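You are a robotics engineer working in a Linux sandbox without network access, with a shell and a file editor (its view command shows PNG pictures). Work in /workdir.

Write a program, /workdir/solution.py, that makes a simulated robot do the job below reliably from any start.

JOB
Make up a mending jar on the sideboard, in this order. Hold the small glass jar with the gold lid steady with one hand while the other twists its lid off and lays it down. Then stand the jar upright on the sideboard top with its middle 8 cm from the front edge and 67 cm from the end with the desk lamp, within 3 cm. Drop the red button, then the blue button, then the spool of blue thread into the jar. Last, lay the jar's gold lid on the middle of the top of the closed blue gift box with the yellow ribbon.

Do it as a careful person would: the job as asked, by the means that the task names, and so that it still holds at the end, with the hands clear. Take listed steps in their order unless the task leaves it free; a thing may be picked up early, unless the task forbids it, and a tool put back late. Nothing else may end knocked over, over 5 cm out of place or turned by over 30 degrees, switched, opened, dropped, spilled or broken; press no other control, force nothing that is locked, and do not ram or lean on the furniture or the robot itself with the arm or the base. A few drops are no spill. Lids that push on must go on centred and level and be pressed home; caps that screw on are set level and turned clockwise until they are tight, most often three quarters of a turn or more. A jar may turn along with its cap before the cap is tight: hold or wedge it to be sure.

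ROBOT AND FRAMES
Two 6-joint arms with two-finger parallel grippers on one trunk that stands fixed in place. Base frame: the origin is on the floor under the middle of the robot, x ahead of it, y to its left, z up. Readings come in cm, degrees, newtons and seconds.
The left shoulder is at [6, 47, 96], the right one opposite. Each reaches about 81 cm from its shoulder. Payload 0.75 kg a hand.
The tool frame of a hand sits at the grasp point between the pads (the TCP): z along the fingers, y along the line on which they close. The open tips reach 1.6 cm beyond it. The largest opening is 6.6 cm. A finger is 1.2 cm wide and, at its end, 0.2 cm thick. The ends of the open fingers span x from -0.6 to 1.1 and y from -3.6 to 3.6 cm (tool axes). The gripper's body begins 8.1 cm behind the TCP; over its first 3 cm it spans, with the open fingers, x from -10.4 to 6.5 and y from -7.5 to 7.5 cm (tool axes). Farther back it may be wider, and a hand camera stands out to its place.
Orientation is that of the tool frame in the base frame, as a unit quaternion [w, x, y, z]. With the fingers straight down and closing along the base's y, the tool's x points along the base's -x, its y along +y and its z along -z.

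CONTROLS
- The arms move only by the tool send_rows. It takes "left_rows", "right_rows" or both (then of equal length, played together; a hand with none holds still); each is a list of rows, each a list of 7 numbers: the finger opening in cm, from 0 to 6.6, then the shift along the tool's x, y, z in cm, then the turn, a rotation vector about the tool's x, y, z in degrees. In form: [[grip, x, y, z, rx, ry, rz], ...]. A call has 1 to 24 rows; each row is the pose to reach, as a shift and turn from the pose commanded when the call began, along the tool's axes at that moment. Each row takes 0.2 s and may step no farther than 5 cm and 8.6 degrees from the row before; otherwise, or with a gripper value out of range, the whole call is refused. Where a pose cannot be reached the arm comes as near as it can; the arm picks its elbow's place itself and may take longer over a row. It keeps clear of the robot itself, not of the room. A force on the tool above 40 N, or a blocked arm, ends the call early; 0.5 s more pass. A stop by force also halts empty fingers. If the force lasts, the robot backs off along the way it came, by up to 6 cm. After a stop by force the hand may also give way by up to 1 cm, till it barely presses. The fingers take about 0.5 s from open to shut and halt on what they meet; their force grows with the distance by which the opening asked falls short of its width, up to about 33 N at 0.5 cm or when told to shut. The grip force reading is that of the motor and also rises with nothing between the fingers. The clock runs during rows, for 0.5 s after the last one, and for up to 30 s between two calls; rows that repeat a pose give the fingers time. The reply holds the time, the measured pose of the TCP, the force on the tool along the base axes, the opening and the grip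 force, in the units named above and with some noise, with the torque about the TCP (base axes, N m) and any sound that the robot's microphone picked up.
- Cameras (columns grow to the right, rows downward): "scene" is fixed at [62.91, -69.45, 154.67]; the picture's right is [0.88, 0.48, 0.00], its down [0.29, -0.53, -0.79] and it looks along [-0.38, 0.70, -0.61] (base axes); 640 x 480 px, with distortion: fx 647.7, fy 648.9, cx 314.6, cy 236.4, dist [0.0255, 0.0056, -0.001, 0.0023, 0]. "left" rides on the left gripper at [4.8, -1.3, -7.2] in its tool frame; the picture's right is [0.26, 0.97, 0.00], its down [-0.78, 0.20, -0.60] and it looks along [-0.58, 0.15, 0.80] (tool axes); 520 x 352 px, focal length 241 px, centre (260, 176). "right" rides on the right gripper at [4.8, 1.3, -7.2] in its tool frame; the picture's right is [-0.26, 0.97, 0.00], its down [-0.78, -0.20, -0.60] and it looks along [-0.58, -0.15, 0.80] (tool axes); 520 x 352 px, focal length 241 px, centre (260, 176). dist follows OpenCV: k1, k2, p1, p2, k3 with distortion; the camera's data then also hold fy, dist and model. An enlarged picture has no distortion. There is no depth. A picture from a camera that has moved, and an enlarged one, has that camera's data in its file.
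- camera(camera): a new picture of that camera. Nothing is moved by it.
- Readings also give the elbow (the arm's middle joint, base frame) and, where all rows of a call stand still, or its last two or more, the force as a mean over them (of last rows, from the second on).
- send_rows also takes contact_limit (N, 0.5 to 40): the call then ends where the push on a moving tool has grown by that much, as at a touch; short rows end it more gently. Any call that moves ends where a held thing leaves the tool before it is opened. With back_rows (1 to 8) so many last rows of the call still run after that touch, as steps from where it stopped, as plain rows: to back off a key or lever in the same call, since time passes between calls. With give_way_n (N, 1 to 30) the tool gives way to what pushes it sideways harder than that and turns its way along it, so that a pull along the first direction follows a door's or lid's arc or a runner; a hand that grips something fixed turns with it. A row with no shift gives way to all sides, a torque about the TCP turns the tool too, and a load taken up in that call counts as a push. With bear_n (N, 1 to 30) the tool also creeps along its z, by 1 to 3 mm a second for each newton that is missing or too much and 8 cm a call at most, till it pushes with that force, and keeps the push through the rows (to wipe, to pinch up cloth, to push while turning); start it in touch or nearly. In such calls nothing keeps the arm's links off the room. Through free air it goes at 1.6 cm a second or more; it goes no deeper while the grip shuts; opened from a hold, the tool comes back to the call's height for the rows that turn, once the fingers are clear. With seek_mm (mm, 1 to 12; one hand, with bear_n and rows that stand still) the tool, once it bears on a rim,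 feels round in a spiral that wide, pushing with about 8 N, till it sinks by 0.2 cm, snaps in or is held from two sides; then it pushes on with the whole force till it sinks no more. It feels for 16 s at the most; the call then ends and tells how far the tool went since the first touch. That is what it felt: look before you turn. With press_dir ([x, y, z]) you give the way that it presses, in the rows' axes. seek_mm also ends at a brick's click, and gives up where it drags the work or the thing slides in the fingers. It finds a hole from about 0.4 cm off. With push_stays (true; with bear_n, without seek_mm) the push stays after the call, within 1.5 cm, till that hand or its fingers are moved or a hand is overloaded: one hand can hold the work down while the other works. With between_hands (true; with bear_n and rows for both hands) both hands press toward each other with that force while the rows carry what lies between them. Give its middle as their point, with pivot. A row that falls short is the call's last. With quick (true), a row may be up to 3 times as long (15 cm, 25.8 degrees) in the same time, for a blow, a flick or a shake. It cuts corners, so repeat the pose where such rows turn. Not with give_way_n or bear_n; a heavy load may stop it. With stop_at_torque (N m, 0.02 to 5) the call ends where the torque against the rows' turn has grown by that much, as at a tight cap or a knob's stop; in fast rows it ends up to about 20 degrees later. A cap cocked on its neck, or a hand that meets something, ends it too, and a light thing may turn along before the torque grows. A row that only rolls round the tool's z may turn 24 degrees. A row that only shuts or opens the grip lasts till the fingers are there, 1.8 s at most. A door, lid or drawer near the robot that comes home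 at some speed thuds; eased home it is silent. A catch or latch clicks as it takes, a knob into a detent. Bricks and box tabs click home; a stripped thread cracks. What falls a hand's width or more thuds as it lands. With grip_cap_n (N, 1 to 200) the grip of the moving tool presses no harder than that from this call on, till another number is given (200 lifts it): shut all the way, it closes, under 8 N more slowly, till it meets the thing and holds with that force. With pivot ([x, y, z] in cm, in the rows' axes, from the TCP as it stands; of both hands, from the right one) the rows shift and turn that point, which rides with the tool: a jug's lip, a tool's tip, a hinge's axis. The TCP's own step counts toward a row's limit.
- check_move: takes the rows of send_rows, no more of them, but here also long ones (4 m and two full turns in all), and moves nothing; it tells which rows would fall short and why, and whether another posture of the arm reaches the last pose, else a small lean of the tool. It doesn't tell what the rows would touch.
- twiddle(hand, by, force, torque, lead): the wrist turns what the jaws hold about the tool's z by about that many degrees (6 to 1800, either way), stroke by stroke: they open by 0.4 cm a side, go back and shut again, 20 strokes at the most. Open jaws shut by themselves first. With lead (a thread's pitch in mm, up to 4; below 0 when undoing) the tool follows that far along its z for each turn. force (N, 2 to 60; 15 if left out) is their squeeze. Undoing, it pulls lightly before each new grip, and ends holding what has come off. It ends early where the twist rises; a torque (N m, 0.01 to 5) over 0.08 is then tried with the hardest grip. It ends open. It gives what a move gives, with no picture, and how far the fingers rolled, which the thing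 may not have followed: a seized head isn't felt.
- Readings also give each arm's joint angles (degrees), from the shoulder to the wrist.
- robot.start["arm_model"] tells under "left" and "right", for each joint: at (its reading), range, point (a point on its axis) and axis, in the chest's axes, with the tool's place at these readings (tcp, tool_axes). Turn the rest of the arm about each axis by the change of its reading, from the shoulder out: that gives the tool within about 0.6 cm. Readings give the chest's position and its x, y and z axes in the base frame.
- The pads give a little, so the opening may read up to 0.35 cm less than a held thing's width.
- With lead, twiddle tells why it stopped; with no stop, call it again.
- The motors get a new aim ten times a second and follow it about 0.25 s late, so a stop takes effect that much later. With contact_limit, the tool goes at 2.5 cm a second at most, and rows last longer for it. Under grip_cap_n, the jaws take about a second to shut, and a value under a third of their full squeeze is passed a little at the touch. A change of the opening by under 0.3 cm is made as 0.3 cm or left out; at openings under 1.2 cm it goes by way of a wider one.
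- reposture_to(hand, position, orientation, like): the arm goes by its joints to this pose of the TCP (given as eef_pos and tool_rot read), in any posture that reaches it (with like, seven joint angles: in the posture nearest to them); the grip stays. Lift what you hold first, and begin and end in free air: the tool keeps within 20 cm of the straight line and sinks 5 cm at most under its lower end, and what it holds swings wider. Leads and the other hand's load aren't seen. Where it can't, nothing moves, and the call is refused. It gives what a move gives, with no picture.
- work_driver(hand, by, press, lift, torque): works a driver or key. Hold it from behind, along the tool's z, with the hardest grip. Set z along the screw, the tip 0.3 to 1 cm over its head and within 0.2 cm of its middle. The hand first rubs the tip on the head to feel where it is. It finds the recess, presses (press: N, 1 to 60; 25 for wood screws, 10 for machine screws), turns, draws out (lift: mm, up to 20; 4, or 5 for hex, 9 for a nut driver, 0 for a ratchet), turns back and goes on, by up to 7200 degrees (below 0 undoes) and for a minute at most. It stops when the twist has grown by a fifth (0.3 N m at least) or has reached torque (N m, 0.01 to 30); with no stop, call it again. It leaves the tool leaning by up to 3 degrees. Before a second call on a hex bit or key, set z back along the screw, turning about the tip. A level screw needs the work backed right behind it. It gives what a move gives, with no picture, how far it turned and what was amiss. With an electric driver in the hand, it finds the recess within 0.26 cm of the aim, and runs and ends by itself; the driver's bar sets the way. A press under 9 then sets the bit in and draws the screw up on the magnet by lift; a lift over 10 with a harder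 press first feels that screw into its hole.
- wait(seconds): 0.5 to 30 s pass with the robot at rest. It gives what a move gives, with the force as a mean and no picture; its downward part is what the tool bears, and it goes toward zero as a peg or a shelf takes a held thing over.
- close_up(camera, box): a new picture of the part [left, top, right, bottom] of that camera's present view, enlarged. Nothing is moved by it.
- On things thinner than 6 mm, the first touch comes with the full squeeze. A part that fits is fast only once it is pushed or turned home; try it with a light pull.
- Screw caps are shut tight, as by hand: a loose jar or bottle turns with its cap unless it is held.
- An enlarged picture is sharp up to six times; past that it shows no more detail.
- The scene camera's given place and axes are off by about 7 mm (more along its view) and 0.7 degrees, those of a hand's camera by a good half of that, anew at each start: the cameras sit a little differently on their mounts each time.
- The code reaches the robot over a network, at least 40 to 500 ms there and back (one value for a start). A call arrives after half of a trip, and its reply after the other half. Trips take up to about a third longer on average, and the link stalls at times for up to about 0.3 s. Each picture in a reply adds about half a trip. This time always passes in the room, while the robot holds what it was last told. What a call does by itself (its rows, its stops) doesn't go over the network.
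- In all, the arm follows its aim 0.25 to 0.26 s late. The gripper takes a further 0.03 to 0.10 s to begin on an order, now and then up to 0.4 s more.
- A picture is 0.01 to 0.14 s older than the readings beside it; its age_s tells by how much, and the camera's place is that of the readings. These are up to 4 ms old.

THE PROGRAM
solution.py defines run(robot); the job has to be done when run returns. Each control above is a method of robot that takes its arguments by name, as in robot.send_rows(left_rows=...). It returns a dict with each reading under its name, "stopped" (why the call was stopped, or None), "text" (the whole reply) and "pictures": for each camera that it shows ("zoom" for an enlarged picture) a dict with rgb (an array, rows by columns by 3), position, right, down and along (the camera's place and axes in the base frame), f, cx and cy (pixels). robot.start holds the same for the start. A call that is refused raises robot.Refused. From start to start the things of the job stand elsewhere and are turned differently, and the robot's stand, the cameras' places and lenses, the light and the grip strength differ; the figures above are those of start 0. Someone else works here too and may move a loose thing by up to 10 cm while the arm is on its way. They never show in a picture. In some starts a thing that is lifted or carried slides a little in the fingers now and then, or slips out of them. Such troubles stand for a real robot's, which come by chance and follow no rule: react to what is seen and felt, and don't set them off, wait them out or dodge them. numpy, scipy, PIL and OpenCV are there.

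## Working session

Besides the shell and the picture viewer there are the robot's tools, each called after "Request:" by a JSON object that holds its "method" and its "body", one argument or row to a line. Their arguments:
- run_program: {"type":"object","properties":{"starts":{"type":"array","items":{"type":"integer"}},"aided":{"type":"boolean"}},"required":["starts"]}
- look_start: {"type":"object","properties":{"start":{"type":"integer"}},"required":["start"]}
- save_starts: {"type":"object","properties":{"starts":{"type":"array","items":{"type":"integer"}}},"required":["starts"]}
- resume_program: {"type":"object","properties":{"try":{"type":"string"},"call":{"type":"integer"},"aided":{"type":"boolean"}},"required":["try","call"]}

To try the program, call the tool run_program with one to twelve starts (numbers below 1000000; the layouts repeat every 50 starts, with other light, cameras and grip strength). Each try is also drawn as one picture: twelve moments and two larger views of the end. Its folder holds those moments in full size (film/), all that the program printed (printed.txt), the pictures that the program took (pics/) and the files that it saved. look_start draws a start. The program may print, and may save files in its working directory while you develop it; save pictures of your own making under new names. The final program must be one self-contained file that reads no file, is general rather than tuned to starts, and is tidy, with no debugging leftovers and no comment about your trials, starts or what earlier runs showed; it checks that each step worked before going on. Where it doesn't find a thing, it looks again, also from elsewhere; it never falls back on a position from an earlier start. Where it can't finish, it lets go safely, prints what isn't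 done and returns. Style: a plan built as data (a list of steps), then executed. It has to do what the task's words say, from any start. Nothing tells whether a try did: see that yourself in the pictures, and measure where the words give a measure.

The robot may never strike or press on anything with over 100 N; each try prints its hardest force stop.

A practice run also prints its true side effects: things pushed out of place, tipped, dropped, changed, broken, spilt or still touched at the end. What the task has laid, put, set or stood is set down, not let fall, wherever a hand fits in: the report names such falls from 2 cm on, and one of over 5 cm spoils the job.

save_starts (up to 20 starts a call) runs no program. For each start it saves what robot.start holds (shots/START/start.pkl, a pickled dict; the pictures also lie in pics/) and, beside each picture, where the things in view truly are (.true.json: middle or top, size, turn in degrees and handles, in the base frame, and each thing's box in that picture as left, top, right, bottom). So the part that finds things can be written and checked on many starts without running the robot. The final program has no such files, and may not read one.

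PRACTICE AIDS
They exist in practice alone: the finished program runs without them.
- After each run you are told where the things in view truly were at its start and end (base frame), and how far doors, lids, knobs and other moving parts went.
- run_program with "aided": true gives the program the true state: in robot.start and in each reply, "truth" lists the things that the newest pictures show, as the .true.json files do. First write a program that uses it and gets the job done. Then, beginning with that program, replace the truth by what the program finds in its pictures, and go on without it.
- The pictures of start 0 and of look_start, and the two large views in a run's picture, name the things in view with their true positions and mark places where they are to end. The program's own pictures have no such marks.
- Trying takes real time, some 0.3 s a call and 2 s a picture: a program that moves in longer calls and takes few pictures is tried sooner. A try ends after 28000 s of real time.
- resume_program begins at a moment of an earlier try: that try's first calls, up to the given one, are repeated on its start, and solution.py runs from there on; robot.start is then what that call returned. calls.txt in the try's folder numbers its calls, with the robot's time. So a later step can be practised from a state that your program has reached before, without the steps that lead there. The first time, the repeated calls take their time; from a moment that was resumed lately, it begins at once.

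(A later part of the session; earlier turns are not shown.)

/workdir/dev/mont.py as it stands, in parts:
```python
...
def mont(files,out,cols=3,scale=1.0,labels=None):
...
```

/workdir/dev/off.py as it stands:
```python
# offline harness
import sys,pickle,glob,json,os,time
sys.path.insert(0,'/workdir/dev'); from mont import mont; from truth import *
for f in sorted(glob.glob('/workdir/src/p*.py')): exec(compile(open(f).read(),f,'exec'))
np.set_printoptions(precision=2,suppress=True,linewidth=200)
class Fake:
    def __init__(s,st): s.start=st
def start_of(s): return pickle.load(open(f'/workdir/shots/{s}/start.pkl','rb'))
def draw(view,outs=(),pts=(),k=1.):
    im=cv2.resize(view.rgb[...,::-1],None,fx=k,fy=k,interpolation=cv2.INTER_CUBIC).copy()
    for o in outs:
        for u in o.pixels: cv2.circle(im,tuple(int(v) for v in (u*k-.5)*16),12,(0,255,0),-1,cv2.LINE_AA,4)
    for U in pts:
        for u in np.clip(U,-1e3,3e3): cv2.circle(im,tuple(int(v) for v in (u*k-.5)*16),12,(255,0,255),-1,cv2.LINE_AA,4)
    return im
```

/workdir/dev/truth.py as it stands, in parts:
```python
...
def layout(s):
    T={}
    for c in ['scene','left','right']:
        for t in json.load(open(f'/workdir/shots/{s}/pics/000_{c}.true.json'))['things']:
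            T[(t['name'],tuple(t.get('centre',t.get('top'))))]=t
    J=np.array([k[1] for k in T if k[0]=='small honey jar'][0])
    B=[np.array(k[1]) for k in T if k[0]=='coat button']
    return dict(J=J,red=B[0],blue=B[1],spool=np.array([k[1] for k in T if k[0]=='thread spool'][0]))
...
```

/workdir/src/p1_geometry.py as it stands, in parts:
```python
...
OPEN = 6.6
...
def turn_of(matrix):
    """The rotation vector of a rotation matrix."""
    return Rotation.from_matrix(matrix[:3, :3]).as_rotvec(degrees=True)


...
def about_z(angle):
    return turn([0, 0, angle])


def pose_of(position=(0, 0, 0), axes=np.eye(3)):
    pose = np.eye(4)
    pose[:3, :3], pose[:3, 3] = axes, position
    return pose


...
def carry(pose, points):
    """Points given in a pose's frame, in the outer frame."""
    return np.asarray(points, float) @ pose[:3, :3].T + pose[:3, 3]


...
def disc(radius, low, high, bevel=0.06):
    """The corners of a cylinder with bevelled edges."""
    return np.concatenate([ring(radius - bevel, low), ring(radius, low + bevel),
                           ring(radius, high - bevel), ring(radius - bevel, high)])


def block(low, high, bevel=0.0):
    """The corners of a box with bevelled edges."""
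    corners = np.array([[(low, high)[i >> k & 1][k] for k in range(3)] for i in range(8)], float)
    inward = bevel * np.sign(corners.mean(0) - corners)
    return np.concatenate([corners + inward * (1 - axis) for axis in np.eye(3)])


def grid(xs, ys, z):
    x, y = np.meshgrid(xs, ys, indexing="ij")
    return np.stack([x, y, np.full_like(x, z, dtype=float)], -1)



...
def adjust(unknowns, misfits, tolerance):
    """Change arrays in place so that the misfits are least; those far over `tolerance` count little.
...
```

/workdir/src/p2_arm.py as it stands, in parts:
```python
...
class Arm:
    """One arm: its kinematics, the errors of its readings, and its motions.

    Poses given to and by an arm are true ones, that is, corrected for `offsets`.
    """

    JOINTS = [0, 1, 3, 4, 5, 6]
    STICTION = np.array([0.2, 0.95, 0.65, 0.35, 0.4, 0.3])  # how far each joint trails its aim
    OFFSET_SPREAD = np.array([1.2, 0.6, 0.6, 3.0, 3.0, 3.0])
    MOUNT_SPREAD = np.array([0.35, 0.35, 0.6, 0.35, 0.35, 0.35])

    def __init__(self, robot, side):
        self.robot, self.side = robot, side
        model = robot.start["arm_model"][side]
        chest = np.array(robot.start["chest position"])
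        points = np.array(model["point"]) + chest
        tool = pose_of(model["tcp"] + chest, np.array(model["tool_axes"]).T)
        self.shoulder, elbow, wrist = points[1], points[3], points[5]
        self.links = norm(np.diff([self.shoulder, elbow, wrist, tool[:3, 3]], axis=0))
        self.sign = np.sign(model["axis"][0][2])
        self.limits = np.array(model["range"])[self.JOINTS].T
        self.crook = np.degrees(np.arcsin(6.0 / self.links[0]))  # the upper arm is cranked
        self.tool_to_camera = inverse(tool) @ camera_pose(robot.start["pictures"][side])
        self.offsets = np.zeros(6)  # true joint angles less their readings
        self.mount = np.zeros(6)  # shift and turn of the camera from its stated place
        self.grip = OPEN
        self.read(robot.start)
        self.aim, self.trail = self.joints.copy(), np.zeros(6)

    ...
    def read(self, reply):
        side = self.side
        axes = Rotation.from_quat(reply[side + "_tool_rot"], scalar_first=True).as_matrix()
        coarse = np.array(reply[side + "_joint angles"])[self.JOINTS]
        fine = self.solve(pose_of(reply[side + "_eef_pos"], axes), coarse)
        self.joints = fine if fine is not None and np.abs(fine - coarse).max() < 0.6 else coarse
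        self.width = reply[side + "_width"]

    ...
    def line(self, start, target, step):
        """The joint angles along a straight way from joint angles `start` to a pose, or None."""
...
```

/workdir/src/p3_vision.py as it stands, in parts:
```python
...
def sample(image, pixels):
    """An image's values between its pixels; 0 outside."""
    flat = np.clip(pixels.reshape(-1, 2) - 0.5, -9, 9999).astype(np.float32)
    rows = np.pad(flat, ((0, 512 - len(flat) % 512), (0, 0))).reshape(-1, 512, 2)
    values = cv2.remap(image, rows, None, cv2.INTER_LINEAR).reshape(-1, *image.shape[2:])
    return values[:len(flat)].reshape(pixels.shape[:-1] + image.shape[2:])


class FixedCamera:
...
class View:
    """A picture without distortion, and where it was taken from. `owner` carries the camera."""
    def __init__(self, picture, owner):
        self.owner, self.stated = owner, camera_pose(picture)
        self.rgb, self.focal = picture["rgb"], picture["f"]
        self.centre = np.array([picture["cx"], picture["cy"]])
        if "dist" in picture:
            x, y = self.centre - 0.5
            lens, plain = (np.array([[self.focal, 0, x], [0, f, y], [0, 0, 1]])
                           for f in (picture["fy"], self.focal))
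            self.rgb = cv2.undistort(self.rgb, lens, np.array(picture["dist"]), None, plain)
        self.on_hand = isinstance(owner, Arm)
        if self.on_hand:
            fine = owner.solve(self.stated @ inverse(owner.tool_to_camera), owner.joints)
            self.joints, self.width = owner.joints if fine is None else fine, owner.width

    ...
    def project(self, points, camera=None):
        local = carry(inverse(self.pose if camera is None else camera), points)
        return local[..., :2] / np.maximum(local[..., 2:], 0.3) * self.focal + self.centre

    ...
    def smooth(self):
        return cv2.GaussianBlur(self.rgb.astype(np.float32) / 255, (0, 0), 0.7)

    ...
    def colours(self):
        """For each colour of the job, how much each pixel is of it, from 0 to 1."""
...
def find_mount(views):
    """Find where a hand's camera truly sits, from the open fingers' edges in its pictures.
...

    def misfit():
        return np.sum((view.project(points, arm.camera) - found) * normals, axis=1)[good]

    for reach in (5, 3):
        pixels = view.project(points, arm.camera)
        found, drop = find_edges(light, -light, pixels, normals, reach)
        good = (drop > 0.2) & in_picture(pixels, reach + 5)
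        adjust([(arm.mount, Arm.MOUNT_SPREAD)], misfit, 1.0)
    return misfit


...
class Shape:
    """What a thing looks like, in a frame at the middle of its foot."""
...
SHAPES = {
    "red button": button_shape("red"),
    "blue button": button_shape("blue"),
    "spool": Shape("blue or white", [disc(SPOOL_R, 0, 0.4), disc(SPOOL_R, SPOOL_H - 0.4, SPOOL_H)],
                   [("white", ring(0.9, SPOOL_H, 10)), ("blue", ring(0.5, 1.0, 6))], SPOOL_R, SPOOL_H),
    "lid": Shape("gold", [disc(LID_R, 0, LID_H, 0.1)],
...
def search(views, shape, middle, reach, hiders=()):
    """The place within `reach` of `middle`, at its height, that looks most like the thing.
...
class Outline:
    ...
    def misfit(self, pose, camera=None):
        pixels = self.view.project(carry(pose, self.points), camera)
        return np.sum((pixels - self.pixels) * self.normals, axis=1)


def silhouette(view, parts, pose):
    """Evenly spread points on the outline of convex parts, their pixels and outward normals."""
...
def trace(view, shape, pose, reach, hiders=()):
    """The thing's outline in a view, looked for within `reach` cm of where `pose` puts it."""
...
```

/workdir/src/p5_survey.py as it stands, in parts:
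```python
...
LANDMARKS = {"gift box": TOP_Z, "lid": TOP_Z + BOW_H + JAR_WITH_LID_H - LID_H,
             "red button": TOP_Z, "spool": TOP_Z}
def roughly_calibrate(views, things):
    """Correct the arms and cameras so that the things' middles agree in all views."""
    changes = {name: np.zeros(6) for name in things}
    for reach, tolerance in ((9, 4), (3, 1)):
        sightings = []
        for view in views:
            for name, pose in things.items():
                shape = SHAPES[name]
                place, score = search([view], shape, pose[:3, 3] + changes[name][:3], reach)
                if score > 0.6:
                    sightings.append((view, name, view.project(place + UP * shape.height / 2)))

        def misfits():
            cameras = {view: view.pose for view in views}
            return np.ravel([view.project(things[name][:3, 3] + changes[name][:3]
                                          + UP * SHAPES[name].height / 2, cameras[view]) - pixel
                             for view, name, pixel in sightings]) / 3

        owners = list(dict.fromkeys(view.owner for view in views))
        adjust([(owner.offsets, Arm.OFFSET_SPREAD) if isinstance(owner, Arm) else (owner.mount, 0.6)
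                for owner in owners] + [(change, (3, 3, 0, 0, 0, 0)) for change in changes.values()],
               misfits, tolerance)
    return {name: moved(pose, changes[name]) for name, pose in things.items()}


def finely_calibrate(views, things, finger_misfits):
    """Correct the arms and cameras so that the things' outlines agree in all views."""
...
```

View /workdir/dev/m1.png

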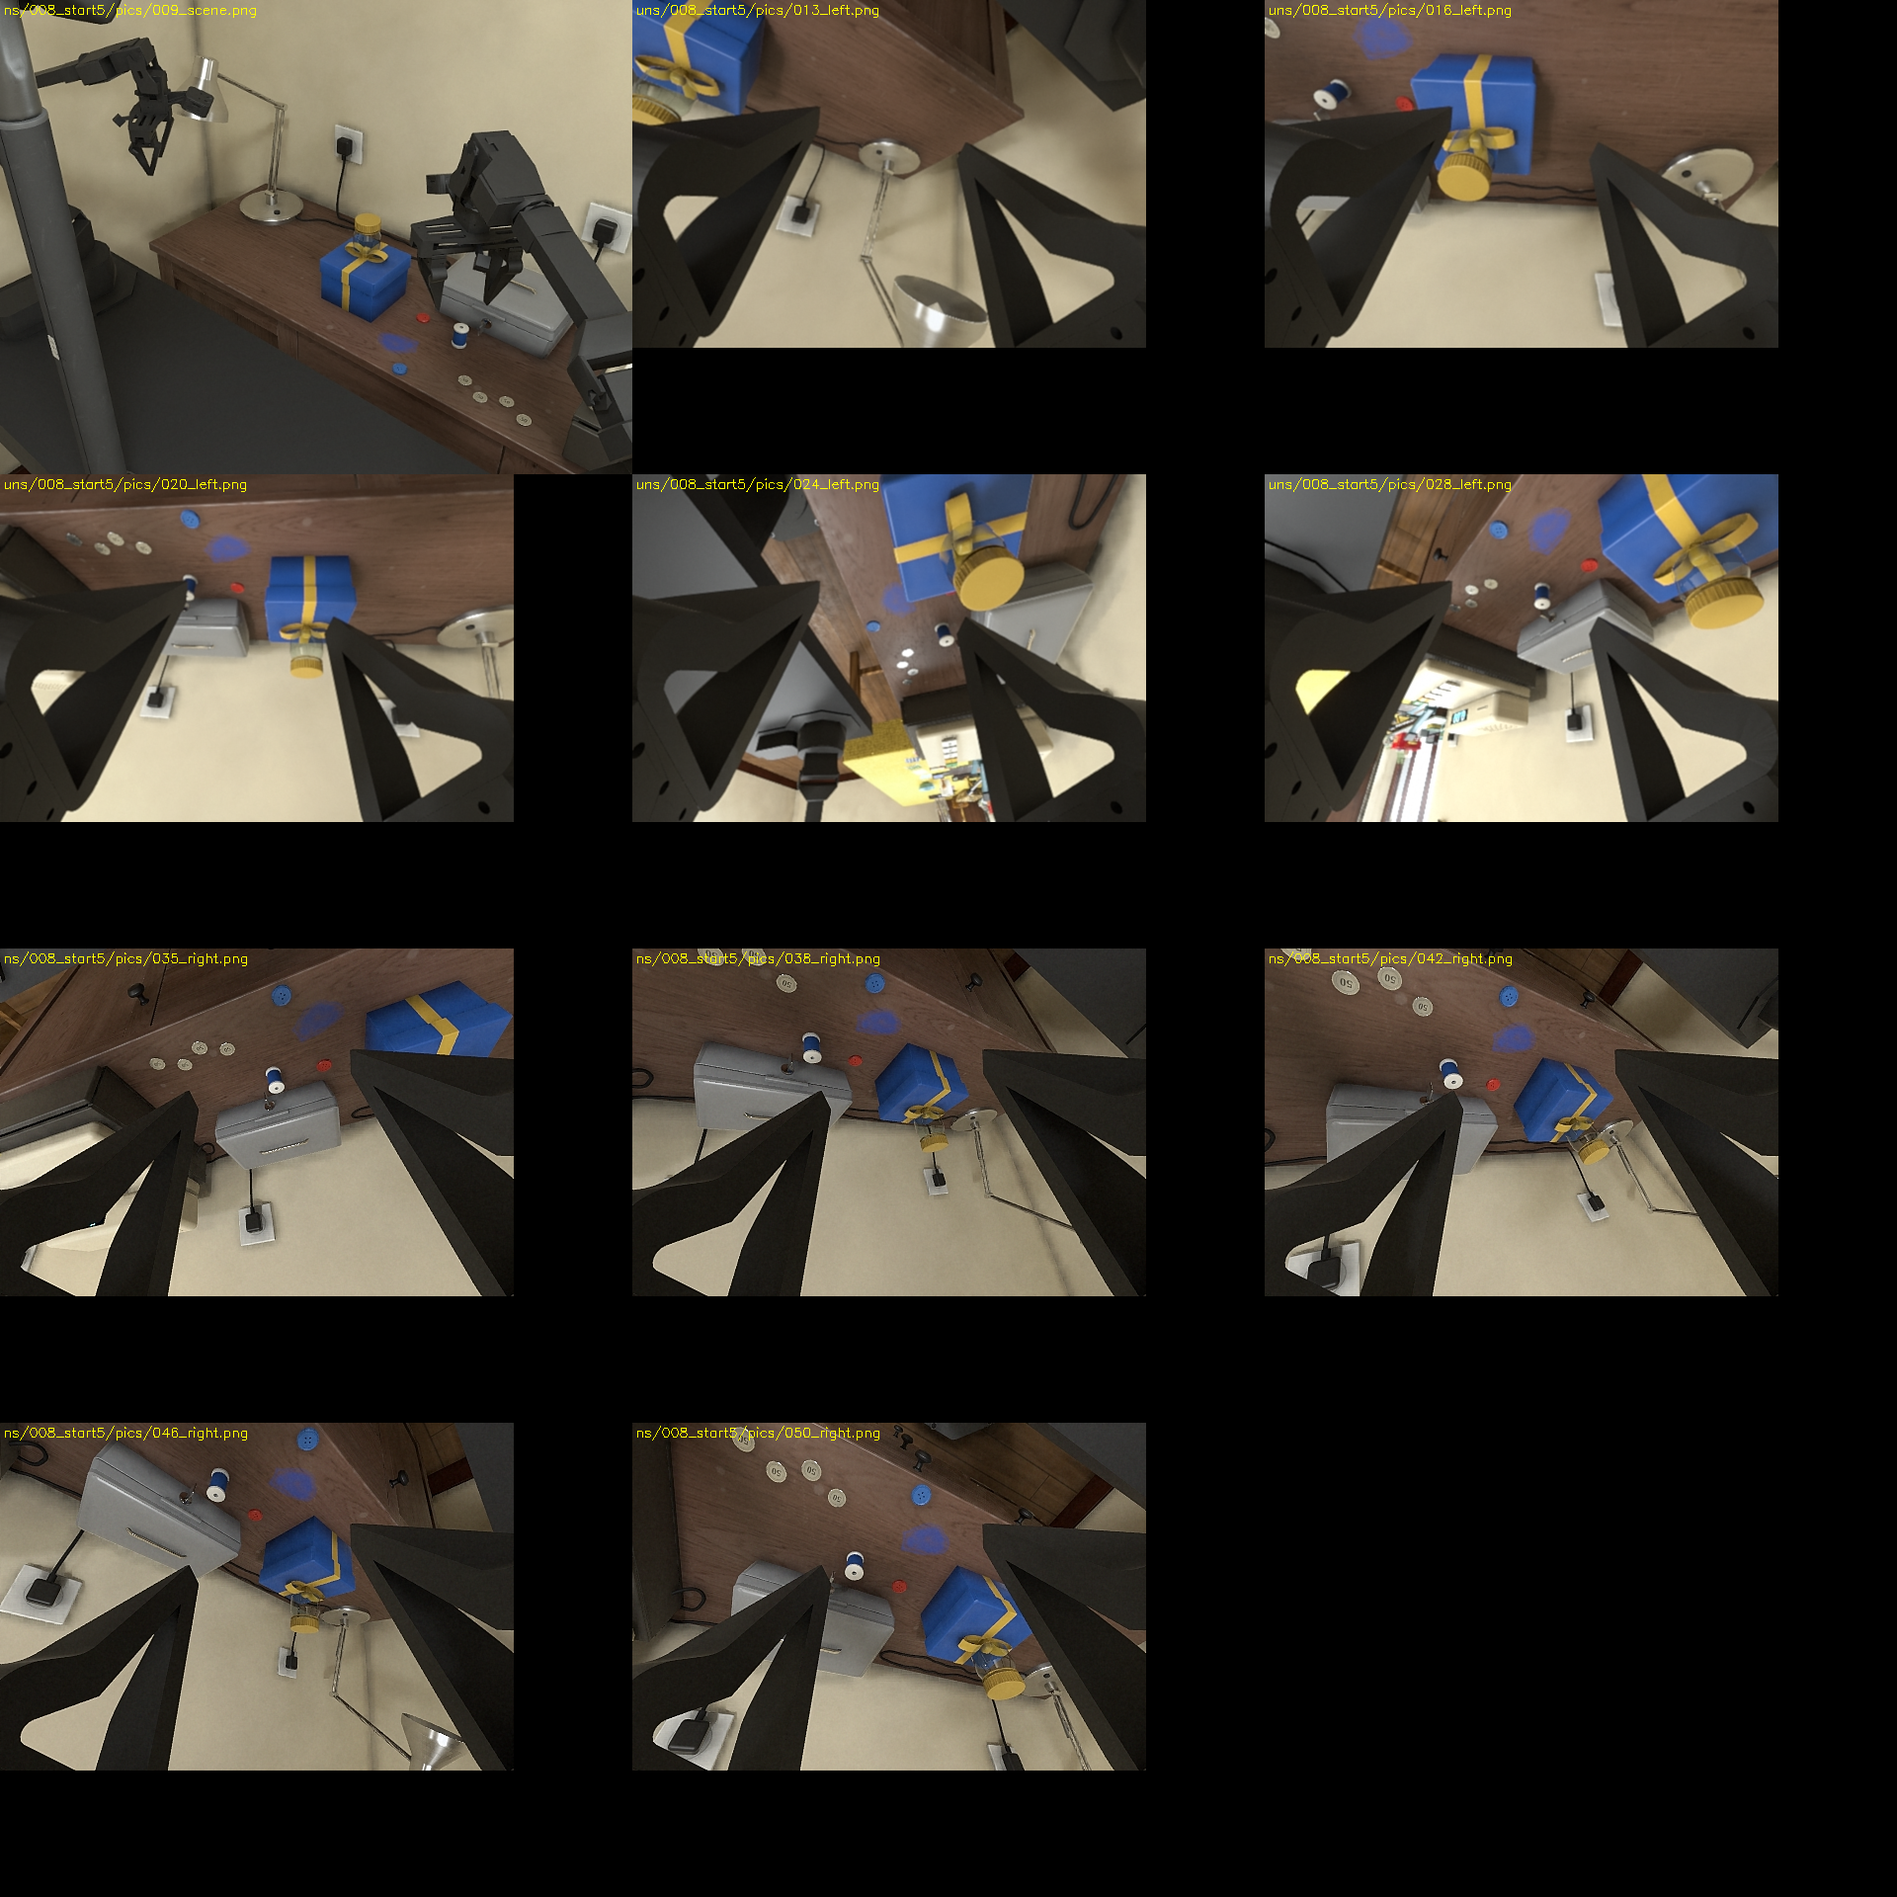

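```bash
cd /workdir; cat >> dev/off.py <<'E'
def D(*a): print(*a)
def load(run):
    """views of a recorded run"""
    st,log=pickle.load(open(f'/workdir/runs/{run}/rec.pkl','rb'));rb=Fake(st)
    own={'left':Arm(rb,'left'),'right':Arm(rb,'right'),'scene':FixedCamera()}
    views=[View(st['pictures'][c],own[c]) for c in own]
    for v in views: v.call=0;v.truth=st.get('truth')
    for i,(n,kw,r) in enumerate(log):
        if 'left_eef_pos' in r: own['left'].read(r);own['right'].read(r)
        for k,p in (r.get('pictures') or {}).items():
            v=View(p,own[kw['camera']]);v.call=i+1;v.truth=r.get('truth');views.append(v)
    return own,views,log
E
cat > dev/t4.py <<'E'
exec(open('/workdir/dev/off.py').read())
for run in sys.argv[1:]:
    t=time.time();own,views,log=load(run);l=layout(int(run.split('start')[1])%50)
    fm=[find_mount([v for v in views if v.owner is own[s]]) for s in('left','right')]
    print('mount',own['left'].mount,own['right'].mount,[(len(f()),np.std(f()).round(2)) for f in fm],round(time.time()-t,1))
    sv=[v for v in views if not v.on_hand];things={}
    for n,z in LANDMARKS.items():
        p,sc=search(sv,SHAPES[n],np.array([45,0,z]),45);things[n]=pose_of(p)
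    def err(th):
        T={'red button':l['red'],'blue button':l['blue'],'spool':l['spool'],'lid':l['J'],'gift box':l['J']}
        return ' '.join(f"{n}{(p[:3,3]-[*T[n][:2],97.4 if n=='lid' else 80])}" for n,p in th.items())+f" yaw {turn_of(th['gift box'])[2]:.2f} t {time.time()-t:.1f}"
    print(err(things))
    things=roughly_calibrate(views,things);print(err(things));print(own['left'].offsets,own['right'].offsets,own['scene'].mount)
    hid=[carry(things['gift box'],SHAPES['gift box'].parts[1]),carry(things['spool'],disc(1.5,0,4.3))]
    p,sc=search(views,SHAPES['blue button'],things['gift box'][:3,3],45,hid);things['blue button']=pose_of(p);print('blue',sc)
    things=finely_calibrate(views,things,fm);print(err(things));print(own['left'].offsets,own['right'].offsets,own['scene'].mount);print('mount',own['left'].mount,own['right'].mount)
    ims=[]
    for v in views:
        os_=[trace(v,SHAPES[n],p,.2) for n,p in things.items()]
        print(getattr(v.owner,'side','scene'),[(n[:4],round(float(o.share),2),round(float(np.median(o.misfit(p))),2),round(float(np.median(np.abs(o.misfit(p)))),2)) for o,(n,p) in zip(os_,things.items()) if o.share>.2])
        ims.append(draw(v,os_,[silhouette(v,SHAPES[n].parts,p)[1][::3] for n,p in things.items()],1.5 if v.on_hand else 1.1))
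mont([ims[i] for i in (3,5,6,7,10,13)],'dev/m1.png',2,1)
E
python3 dev/t4.py 008_start13 008_start5
```

```text
mount [ 0.19  0.29 -0.43 -0.07  0.04 -0.11] [ 0.12 -0.36  1.17 -0.07  0.14  0.17] [(72, np.float64(0.15)), (72, np.float64(0.21))] 0.2
gift box[-0.25 -2.28  0.  ] lid[ 0.2 -1.   0. ] red button[ 0.16 -1.38  0.  ] spool[-0.05 -1.4   0.  ] yaw 0.00 t 0.5
gift box[ 0.19 -0.65  0.  ] lid[ 0.19 -0.22  0.  ] red button[ 0.24 -0.48  0.  ] spool[ 0.05 -0.51  0.  ] yaw 0.00 t 1.7
[-0.05 -0.07 -0.04 -1.34  0.62  0.54] [-0.17 -0.25 -0.1  -0.84  0.69  1.33] [ 0.15  0.25 -0.15 -0.3   0.02 -0.1 ]
blue 12.613493215292692Traceback (most recent call last):
  File "/workdir/dev/t4.py", line 16, in <module>
    things=finely_calibrate(views,things,fm);print(err(things));print(own['left'].offsets,own['right'].offsets,own['scene'].mount);print('mount',own['left'].mount,own['right'].mount)
  File "/workdir/src/p5_survey.py", line 50, in finely_calibrate
    unknowns += [(owner.offsets, Arm.OFFSET_SPREAD)] * on_hand
                  ^^^^^^^^^^^^^
AttributeError: 'FixedCamera' object has no attribute 'offsets'
```

```bash
cd /workdir; python3 - <<'E'
p=open('src/p5_survey.py').read()
p=p.replace('''        on_hand = isinstance(owner, Arm)
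        unknowns += [(owner.mount, Arm.MOUNT_SPREAD if on_hand else 0.6)]
        unknowns += [(owner.offsets, Arm.OFFSET_SPREAD)] * on_hand
''','''        unknowns += owner.errors
''')
p=p.replace('''        adjust([(owner.offsets, Arm.OFFSET_SPREAD) if isinstance(owner, Arm) else (owner.mount, 0.6)
                for owner in owners] + [(change, (3, 3, 0, 0, 0, 0)) for change in changes.values()],
               misfits, tolerance)''','''        adjust([owner.errors[0] for owner in owners]
               + [(change, (3, 3, 0, 0, 0, 0)) for change in changes.values()], misfits, tolerance)''')
open('src/p5_survey.py','w').write(p)
p=open('src/p3_vision.py').read()
p=p.replace('''        self.mount = np.zeros(6)
''','''        self.mount = np.zeros(6)
        self.errors = [(self.mount, (0.5, 0.5, 0.9, 0.5, 0.5, 0.5))]
''').replace("adjust([(arm.mount, Arm.MOUNT_SPREAD)], misfit, 1.0)","adjust(arm.errors[1:], misfit, 1.0)")
open('src/p3_vision.py','w').write(p)
p=open('src/p2_arm.py').read()
p=p.replace('''    OFFSET_SPREAD = np.array([1.2, 0.6, 0.6, 3.0, 3.0, 3.0])
    MOUNT_SPREAD = np.array([0.35, 0.35, 0.6, 0.35, 0.35, 0.35])
''','').replace('''        self.grip = OPEN
''','''        self.errors = [(self.offsets, (1.2, 0.6, 0.6, 3, 3, 3)),
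                       (self.mount, (0.35, 0.35, 0.6, 0.35, 0.35, 0.35))]  # and their usual sizes
        self.grip = OPEN
''',1)
open('src/p2_arm.py','w').write(p)
E
python3 dev/t4.py 008_start13 008_start5
```

```text
mount [ 0.19  0.29 -0.43 -0.07  0.04 -0.11] [ 0.12 -0.36  1.17 -0.07  0.14  0.17] [(72, np.float64(0.15)), (72, np.float64(0.21))] 0.2
gift box[-0.25 -2.28  0.  ] lid[ 0.2 -1.   0. ] red button[ 0.16 -1.38  0.  ] spool[-0.05 -1.4   0.  ] yaw 0.00 t 0.5
gift box[ 0.21 -0.56  0.  ] lid[ 0.21 -0.17  0.  ] red button[ 0.25 -0.46  0.  ] spool[ 0.09 -0.53  0.  ] yaw 0.00 t 1.6
[-0.08 -0.09 -0.05 -1.33  0.64  0.63] [-0.17 -0.25 -0.09 -0.9   0.65  1.26] [ 0.13  0.22 -0.32 -0.31  0.06 -0.06]
blue 12.610130216693506
gift box[-0.23  0.08  0.  ] lid[-0.23  0.08 -0.1 ] red button[-0.27  0.16  0.  ] spool[-0.22  0.03  0.  ] blue button[-0.19  0.05  0.  ] yaw 0.22 t 4.1
[ 0.2   0.46 -0.27 -1.48  1.24  1.69] [ 0.4   0.3  -0.29 -0.78  0.59  1.74] [ 0.53  0.17 -0.77 -0.59  0.18 -0.75]
mount [ 0.22  0.32 -0.43  0.12 -0.13 -0.12] [ 0.09 -0.34  1.17  0.05  0.28  0.18]
left [('gift', 0.35, 0.14, 0.27), ('lid', 0.74, -0.21, 0.25), ('blue', 1.0, 0.71, 0.71)]
right [('gift', 0.3, 0.02, 0.53), ('spoo', 0.86, -0.25, 0.36), ('blue', 1.0, 0.33, 0.36)]
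scene [('gift', 0.53, 0.03, 0.57), ('lid', 0.84, -0.15, 0.17), ('red ', 1.0, 1.05, 1.05), ('spoo', 0.89, 0.32, 0.45), ('blue', 1.0, 1.05, 1.05)]
scene [('gift', 0.52, 0.05, 0.72), ('lid', 0.84, -0.15, 0.2), ('red ', 1.0, 1.17, 1.17), ('spoo', 0.94, 0.37, 0.57), ('blue', 1.0, 1.06, 1.06)]
left []
left [('gift', 0.44, -0.11, 0.25), ('lid', 0.75, -0.17, 0.35), ('blue', 1.0, 0.94, 0.94)]
left [('gift', 0.51, -0.34, 0.49), ('lid', 0.62, -0.29, 0.29), ('spoo', 0.92, 0.12, 0.76), ('blue', 1.0, 0.53, 0.53)]
left [('lid', 0.7, -0.08, 0.24), ('red ', 0.32, 0.26, 0.44), ('spoo', 0.93, 0.23, 0.39), ('blue', 1.0, 0.93, 0.93)]
left [('gift', 0.23, -0.46, 0.55), ('lid', 0.73, -0.18, 0.18), ('spoo', 0.89, 0.11, 0.58), ('blue', 1.0, 0.85, 0.85)]
right [('gift', 0.26, -0.3, 0.53), ('spoo', 0.79, -0.01, 0.17), ('blue', 1.0, 0.33, 0.33)]
right [('gift', 0.52, -0.22, 0.31), ('lid', 1.0, -0.07, 0.23), ('red ', 1.0, 0.44, 0.53), ('spoo', 0.75, 0.07, 0.25), ('blue', 1.0, 0.32, 0.32)]
right [('gift', 0.53, -0.19, 0.37), ('lid', 1.0, -0.12, 0.23), ('red ', 1.0, 0.65, 0.65), ('spoo', 0.8, 0.09, 0.19), ('blue', 1.0, 0.14, 0.14)]
right [('gift', 0.52, -0.14, 0.42), ('lid', 0.96, -0.16, 0.28), ('red ', 1.0, 0.29, 0.31), ('spoo', 0.64, -0.12, 0.13), ('blue', 1.0, 0.19, 0.19)]
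right [('gift', 0.42, -0.3, 0.37), ('lid', 0.78, -0.12, 0.17), ('red ', 1.0, 0.28, 0.53), ('spoo', 0.73, 0.03, 0.19), ('blue', 1.0, 0.29, 0.29)]
mount [-0.12  0.19 -0.75 -0.14 -0.01  0.24] [-0.46  0.1   0.11 -0.15 -0.19  0.35] [(72, np.float64(0.26)), (72, np.float64(0.12))] 0.2
gift box[-0.59 -1.53  0.  ] lid[-1.5 -1.8 -0. ] red button[-1.24 -1.36  0.  ] spool[-1.04 -1.21  0.  ] yaw 0.00 t 0.6
gift box[ 0.49 -0.15  0.  ] lid[ 0.05  0.22 -0.  ] red button[0.07 0.14 0.  ] spool[0.14 0.12 0.  ] yaw 0.00 t 1.8
[ 0.64  0.03 -0.02 -3.57 -0.21  0.72] [-0.66 -0.26 -0.18  2.05 -0.05  2.7 ] [-0.11 -0.18  0.03  0.36 -0.25 -0.14]
blue 10.784201077200123
gift box[-0.09  0.25  0.  ] lid[-0.05  0.29 -0.13] red button[-0.09  0.25  0.  ] spool[-0.09  0.27  0.  ] blue button[-0.08  0.26  0.  ] yaw 0.01 t 4.3
[ 1.04  0.16  0.05 -3.71 -0.12  1.61] [-0.46  0.26 -0.31  2.17 -0.16  2.6 ] [-0.17 -0.24  0.36  0.22 -0.31 -0.36]
mount [-0.11  0.21 -0.73  0.01 -0.04  0.19] [-0.43  0.11  0.11 -0.04 -0.39  0.29]
left []
right [('gift', 0.28, 0.09, 0.41), ('red ', 1.0, 0.43, 0.43), ('spoo', 0.86, 0.07, 0.19), ('blue', 1.0, 0.75, 0.75)]
scene [('gift', 0.55, -0.19, 0.25), ('lid', 0.96, -0.15, 0.16), ('red ', 1.0, 0.55, 0.55), ('spoo', 0.85, 0.19, 0.25), ('blue', 1.0, 0.66, 0.66)]
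scene [('gift', 0.55, -0.18, 0.29), ('lid', 0.96, -0.13, 0.22), ('red ', 1.0, 0.58, 0.58), ('spoo', 0.88, 0.15, 0.24), ('blue', 1.0, 0.68, 0.68)]
left [('lid', 0.25, 0.18, 0.25)]
left [('gift', 0.34, -0.13, 0.26), ('lid', 0.9, -0.47, 0.5), ('red ', 0.5, 0.19, 0.33), ('spoo', 0.78, -0.07, 0.32)]
left [('gift', 0.49, -0.19, 0.4), ('lid', 1.0, 0.46, 0.51), ('red ', 1.0, 0.58, 0.58), ('spoo', 0.46, -0.15, 0.34), ('blue', 1.0, 0.46, 0.46)]
left [('gift', 0.29, -0.06, 0.7), ('lid', 0.88, -0.39, 0.4), ('spoo', 0.64, -0.2, 0.38), ('blue', 1.0, 0.92, 0.92)]
left [('gift', 0.24, -0.4, 0.56), ('lid', 0.72, 0.05, 0.11), ('red ', 1.0, 0.48, 0.48), ('spoo', 0.85, -0.12, 0.27), ('blue', 1.0, 0.65, 0.65)]
right [('gift', 0.28, -0.21, 0.33), ('red ', 1.0, 0.57, 0.57), ('spoo', 0.79, 0.32, 0.34), ('blue', 1.0, 0.54, 0.54)]
right [('gift', 0.53, -0.25, 0.35), ('lid', 1.0, -0.18, 0.18), ('red ', 1.0, 0.47, 0.47), ('spoo', 0.91, 0.02, 0.29), ('blue', 1.0, 0.43, 0.43)]
right [('gift', 0.53, -0.24, 0.31), ('lid', 0.96, -0.22, 0.28), ('red ', 1.0, 0.36, 0.36), ('spoo', 0.77, 0.18, 0.29), ('blue', 1.0, 0.45, 0.45)]
right [('gift', 0.52, -0.19, 0.36), ('lid', 1.0, -0.22, 0.29), ('red ', 1.0, 0.55, 0.55), ('spoo', 0.78, 0.23, 0.27), ('blue', 1.0, 0.3, 0.3)]
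right [('gift', 0.38, -0.17, 0.25), ('lid', 0.76, -0.18, 0.26), ('red ', 1.0, 0.45, 0.45), ('spoo', 0.83, 0.14, 0.17), ('blue', 1.0, 0.42, 0.42)]
```

```bash
cd /workdir; cat >> src/p5_survey.py <<'E'


def top_view(views, frame, xs, ys, image_of):
    """Each view's image spread out on the sideboard top over a grid; NaN where it is not seen."""
    points = carry(frame, grid(xs, ys, 0))
    layers = []
    for view in views:
        pixels = view.project(points)
        clear = cv2.erode(view.clear(), np.ones((5, 5)), borderValue=0)
        layers.append(np.where(sample(clear, pixels) > 0.99, sample(image_of(view), pixels), np.nan))
    return np.array(layers)


def find_border(views, frame, xs, ys, yaws):
    """The line across a frame's x at which the wooden top begins, and how clear it is.

    The line is given as that frame, turned by one of `yaws` and moved onto the line.
    """
    step = xs[1] - xs[0]
    inward = round(1.0 / step)
    best = 0.0, frame
    for yaw in yaws:
        turned = frame @ pose_of(axes=about_z(yaw))
        light = top_view(views, turned, xs, ys, lambda view: np.log(view.smooth[..., 1] + 0.03))
        wood = top_view(views, turned, xs, ys, lambda view: view.colours["wood"])
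        change = np.minimum(np.abs(np.gradient(light, step, axis=1)), 0.6)
        seen = np.isfinite(change) & (np.roll(wood, -inward, axis=1) > 0.5)
        strength = np.where(seen, change, 0).sum((0, 2)) / (seen.sum((0, 2)) + len(ys))
        strength = np.convolve(strength, np.hanning(inward + 2) / np.hanning(inward + 2).sum(), "same")
        if strength.max() > best[0]:
            best = strength.max(), turned @ pose_of((xs[strength.argmax()], 0, 0))
    return best[1], best[0]


def find_corner(views, inside):
    """The frame at the top's front corner by the lamp: x toward the back, y away from the top."""
    front, clear = find_border(views, pose_of(inside), np.arange(-40, -6, 0.2), np.arange(-40, 40, 2.0),
                               np.arange(-10, 10.1, 1.0))
    front, clear = find_border(views, front, np.arange(-2, 3, 0.1), np.arange(-40, 40, 1.0),
                               np.arange(-1, 1.1, 0.25))
    end, also = find_border(views, front @ pose_of(axes=about_z(-90)), np.arange(-90, -15, 0.1),
                            np.arange(1, 25, 0.5), [0])
    return end @ pose_of(axes=about_z(90)), min(clear, also)
E
cat > dev/cal.py <<'E'
exec(open('/workdir/dev/off.py').read())
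def calibrated(run,upto=14):
    own,views,log=load(run);allv=views;views=views[:upto]
    fm=[find_mount([v for v in views if v.owner is own[s]]) for s in('left','right')]
    sv=[v for v in views if not v.on_hand];things={}
    for n,z in LANDMARKS.items():
        p,sc=search(sv,SHAPES[n],np.array([45,0,z]),45);things[n]=pose_of(p)
    things=roughly_calibrate(views,things)
    hid=[carry(things['gift box'],SHAPES['gift box'].parts[1]),carry(things['spool'],disc(1.5,0,4.3))]
    p,sc=search(views,SHAPES['blue button'],things['gift box'][:3,3],45,hid);things['blue button']=pose_of(p)
    things=finely_calibrate(views,things,fm)
    return own,allv,things,log
E
cat > dev/t5.py <<'E'
exec(open('/workdir/dev/cal.py').read())
ims=[]
for run in sys.argv[1:]:
    own,views,things,log=calibrated(run);J=things['gift box'][:3,3];t=time.time()
    c,s=find_corner(views,J);print(c[:3,3]-J,turn_of(c)[2],s,time.time()-t)
    xs,ys=np.arange(-6,46,.2),np.arange(-130,8,.2)
    W=top_view(views,c,xs,ys,lambda v:np.maximum(v.colours['wood'],v.colours['stain']))
    W=np.sort(np.nan_to_num(W),0)
    ims+=[cv2.cvtColor((W[k]*255).astype(np.uint8),cv2.COLOR_GRAY2BGR) for k in(-1,-2)]
mont(ims,'dev/m1.png',2,1)
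E
python3 dev/t5.py 008_start13 008_start5
```

```text
[-16.2  52.6   0. ] 0.0 0.2692350233766864 3.6719934940338135
[-16.3  52.6   0. ] 0.0 0.2587933602164912 3.2100837230682373
```

View /workdir/dev/m1.png

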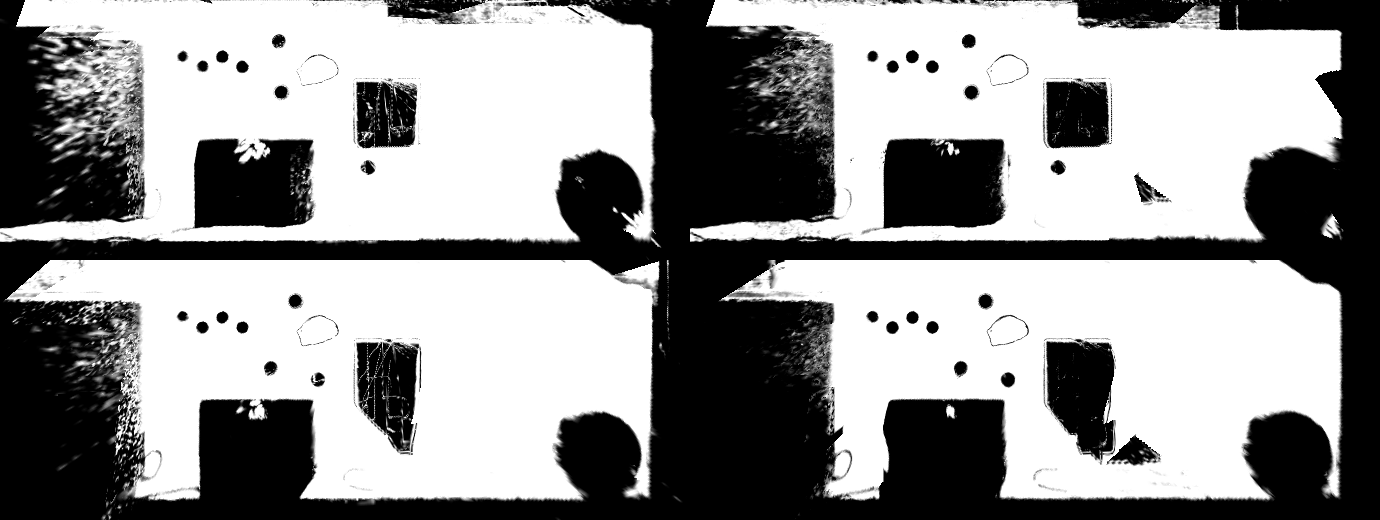

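```bash
cd /workdir; cat > dev/t6.py <<'E'
exec(open('/workdir/dev/cal.py').read())
data=[]
for run in sys.argv[1:]:
    own,views,things,log=calibrated(run);J=things['gift box'][:3,3]
    for v in views: v.colours['no wood']=1-v.colours['wood']
    data.append((views,pose_of(J)))
def parts(G):
    x,y,a,b,h,bev=G
    return [block((x-a,y-b,0),(x+a,y+b,h),bev)]
G=np.array([12.7,-26,8.3,12,8,.5])
for reach in(.8,.5,.3,.3):
    obs=[]
    for views,P in data:
        for v in views:
            o=trace(v,Shape('no wood',parts(G),[],0,0),P,reach)
            if o.share<.1: continue
            x,y,a,b,h,bev=G
            obs.append((o,P))
    # silhouette support function residual
    def res(g):
        out=[]
        for o,P in obs:
            U=o.view.project(carry(P,parts(g)[0]))
            out.append(((U[None]-o.pixels[:,None])*o.normals[:,None]).sum(-1).max(1))
        return np.concatenate(out)
    r=least_squares(res,G,loss='cauchy',f_scale=1.);G=r.x;print(G,np.median(np.abs(r.fun)),len(r.fun))
ims=[]
for o,P in obs[1::2][:9]:
    v=o.view;U=v.project(carry(P,parts(G)[0]));c=U.mean(0).astype(int);k=3
    key=v.project(carry(P,block((1,-26.3,3.3),(4.4,-25.8,5.2))))
    im=draw(v,[o],[U,key],k);im=cv2.getRectSubPix(im,(600,420),tuple(float(x*k) for x in c));ims.append((255*(im/255)**.7).astype(np.uint8))
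mont(ims,'dev/m1.png',3,1)
E
python3 dev/t6.py 008_start13 008_start5
```

```text
[ 13.17 -25.96   8.27  12.37   8.28   0.9 ] 0.5077330753711993 718
[ 13.16 -25.97   8.31  12.37   8.25   0.87] 0.5261226042035101 688
[ 13.16 -25.96   8.32  12.38   8.25   0.88] 0.5027884175511588 671
[ 13.15 -25.96   8.31  12.37   8.25   0.87] 0.486640517774368 670
```

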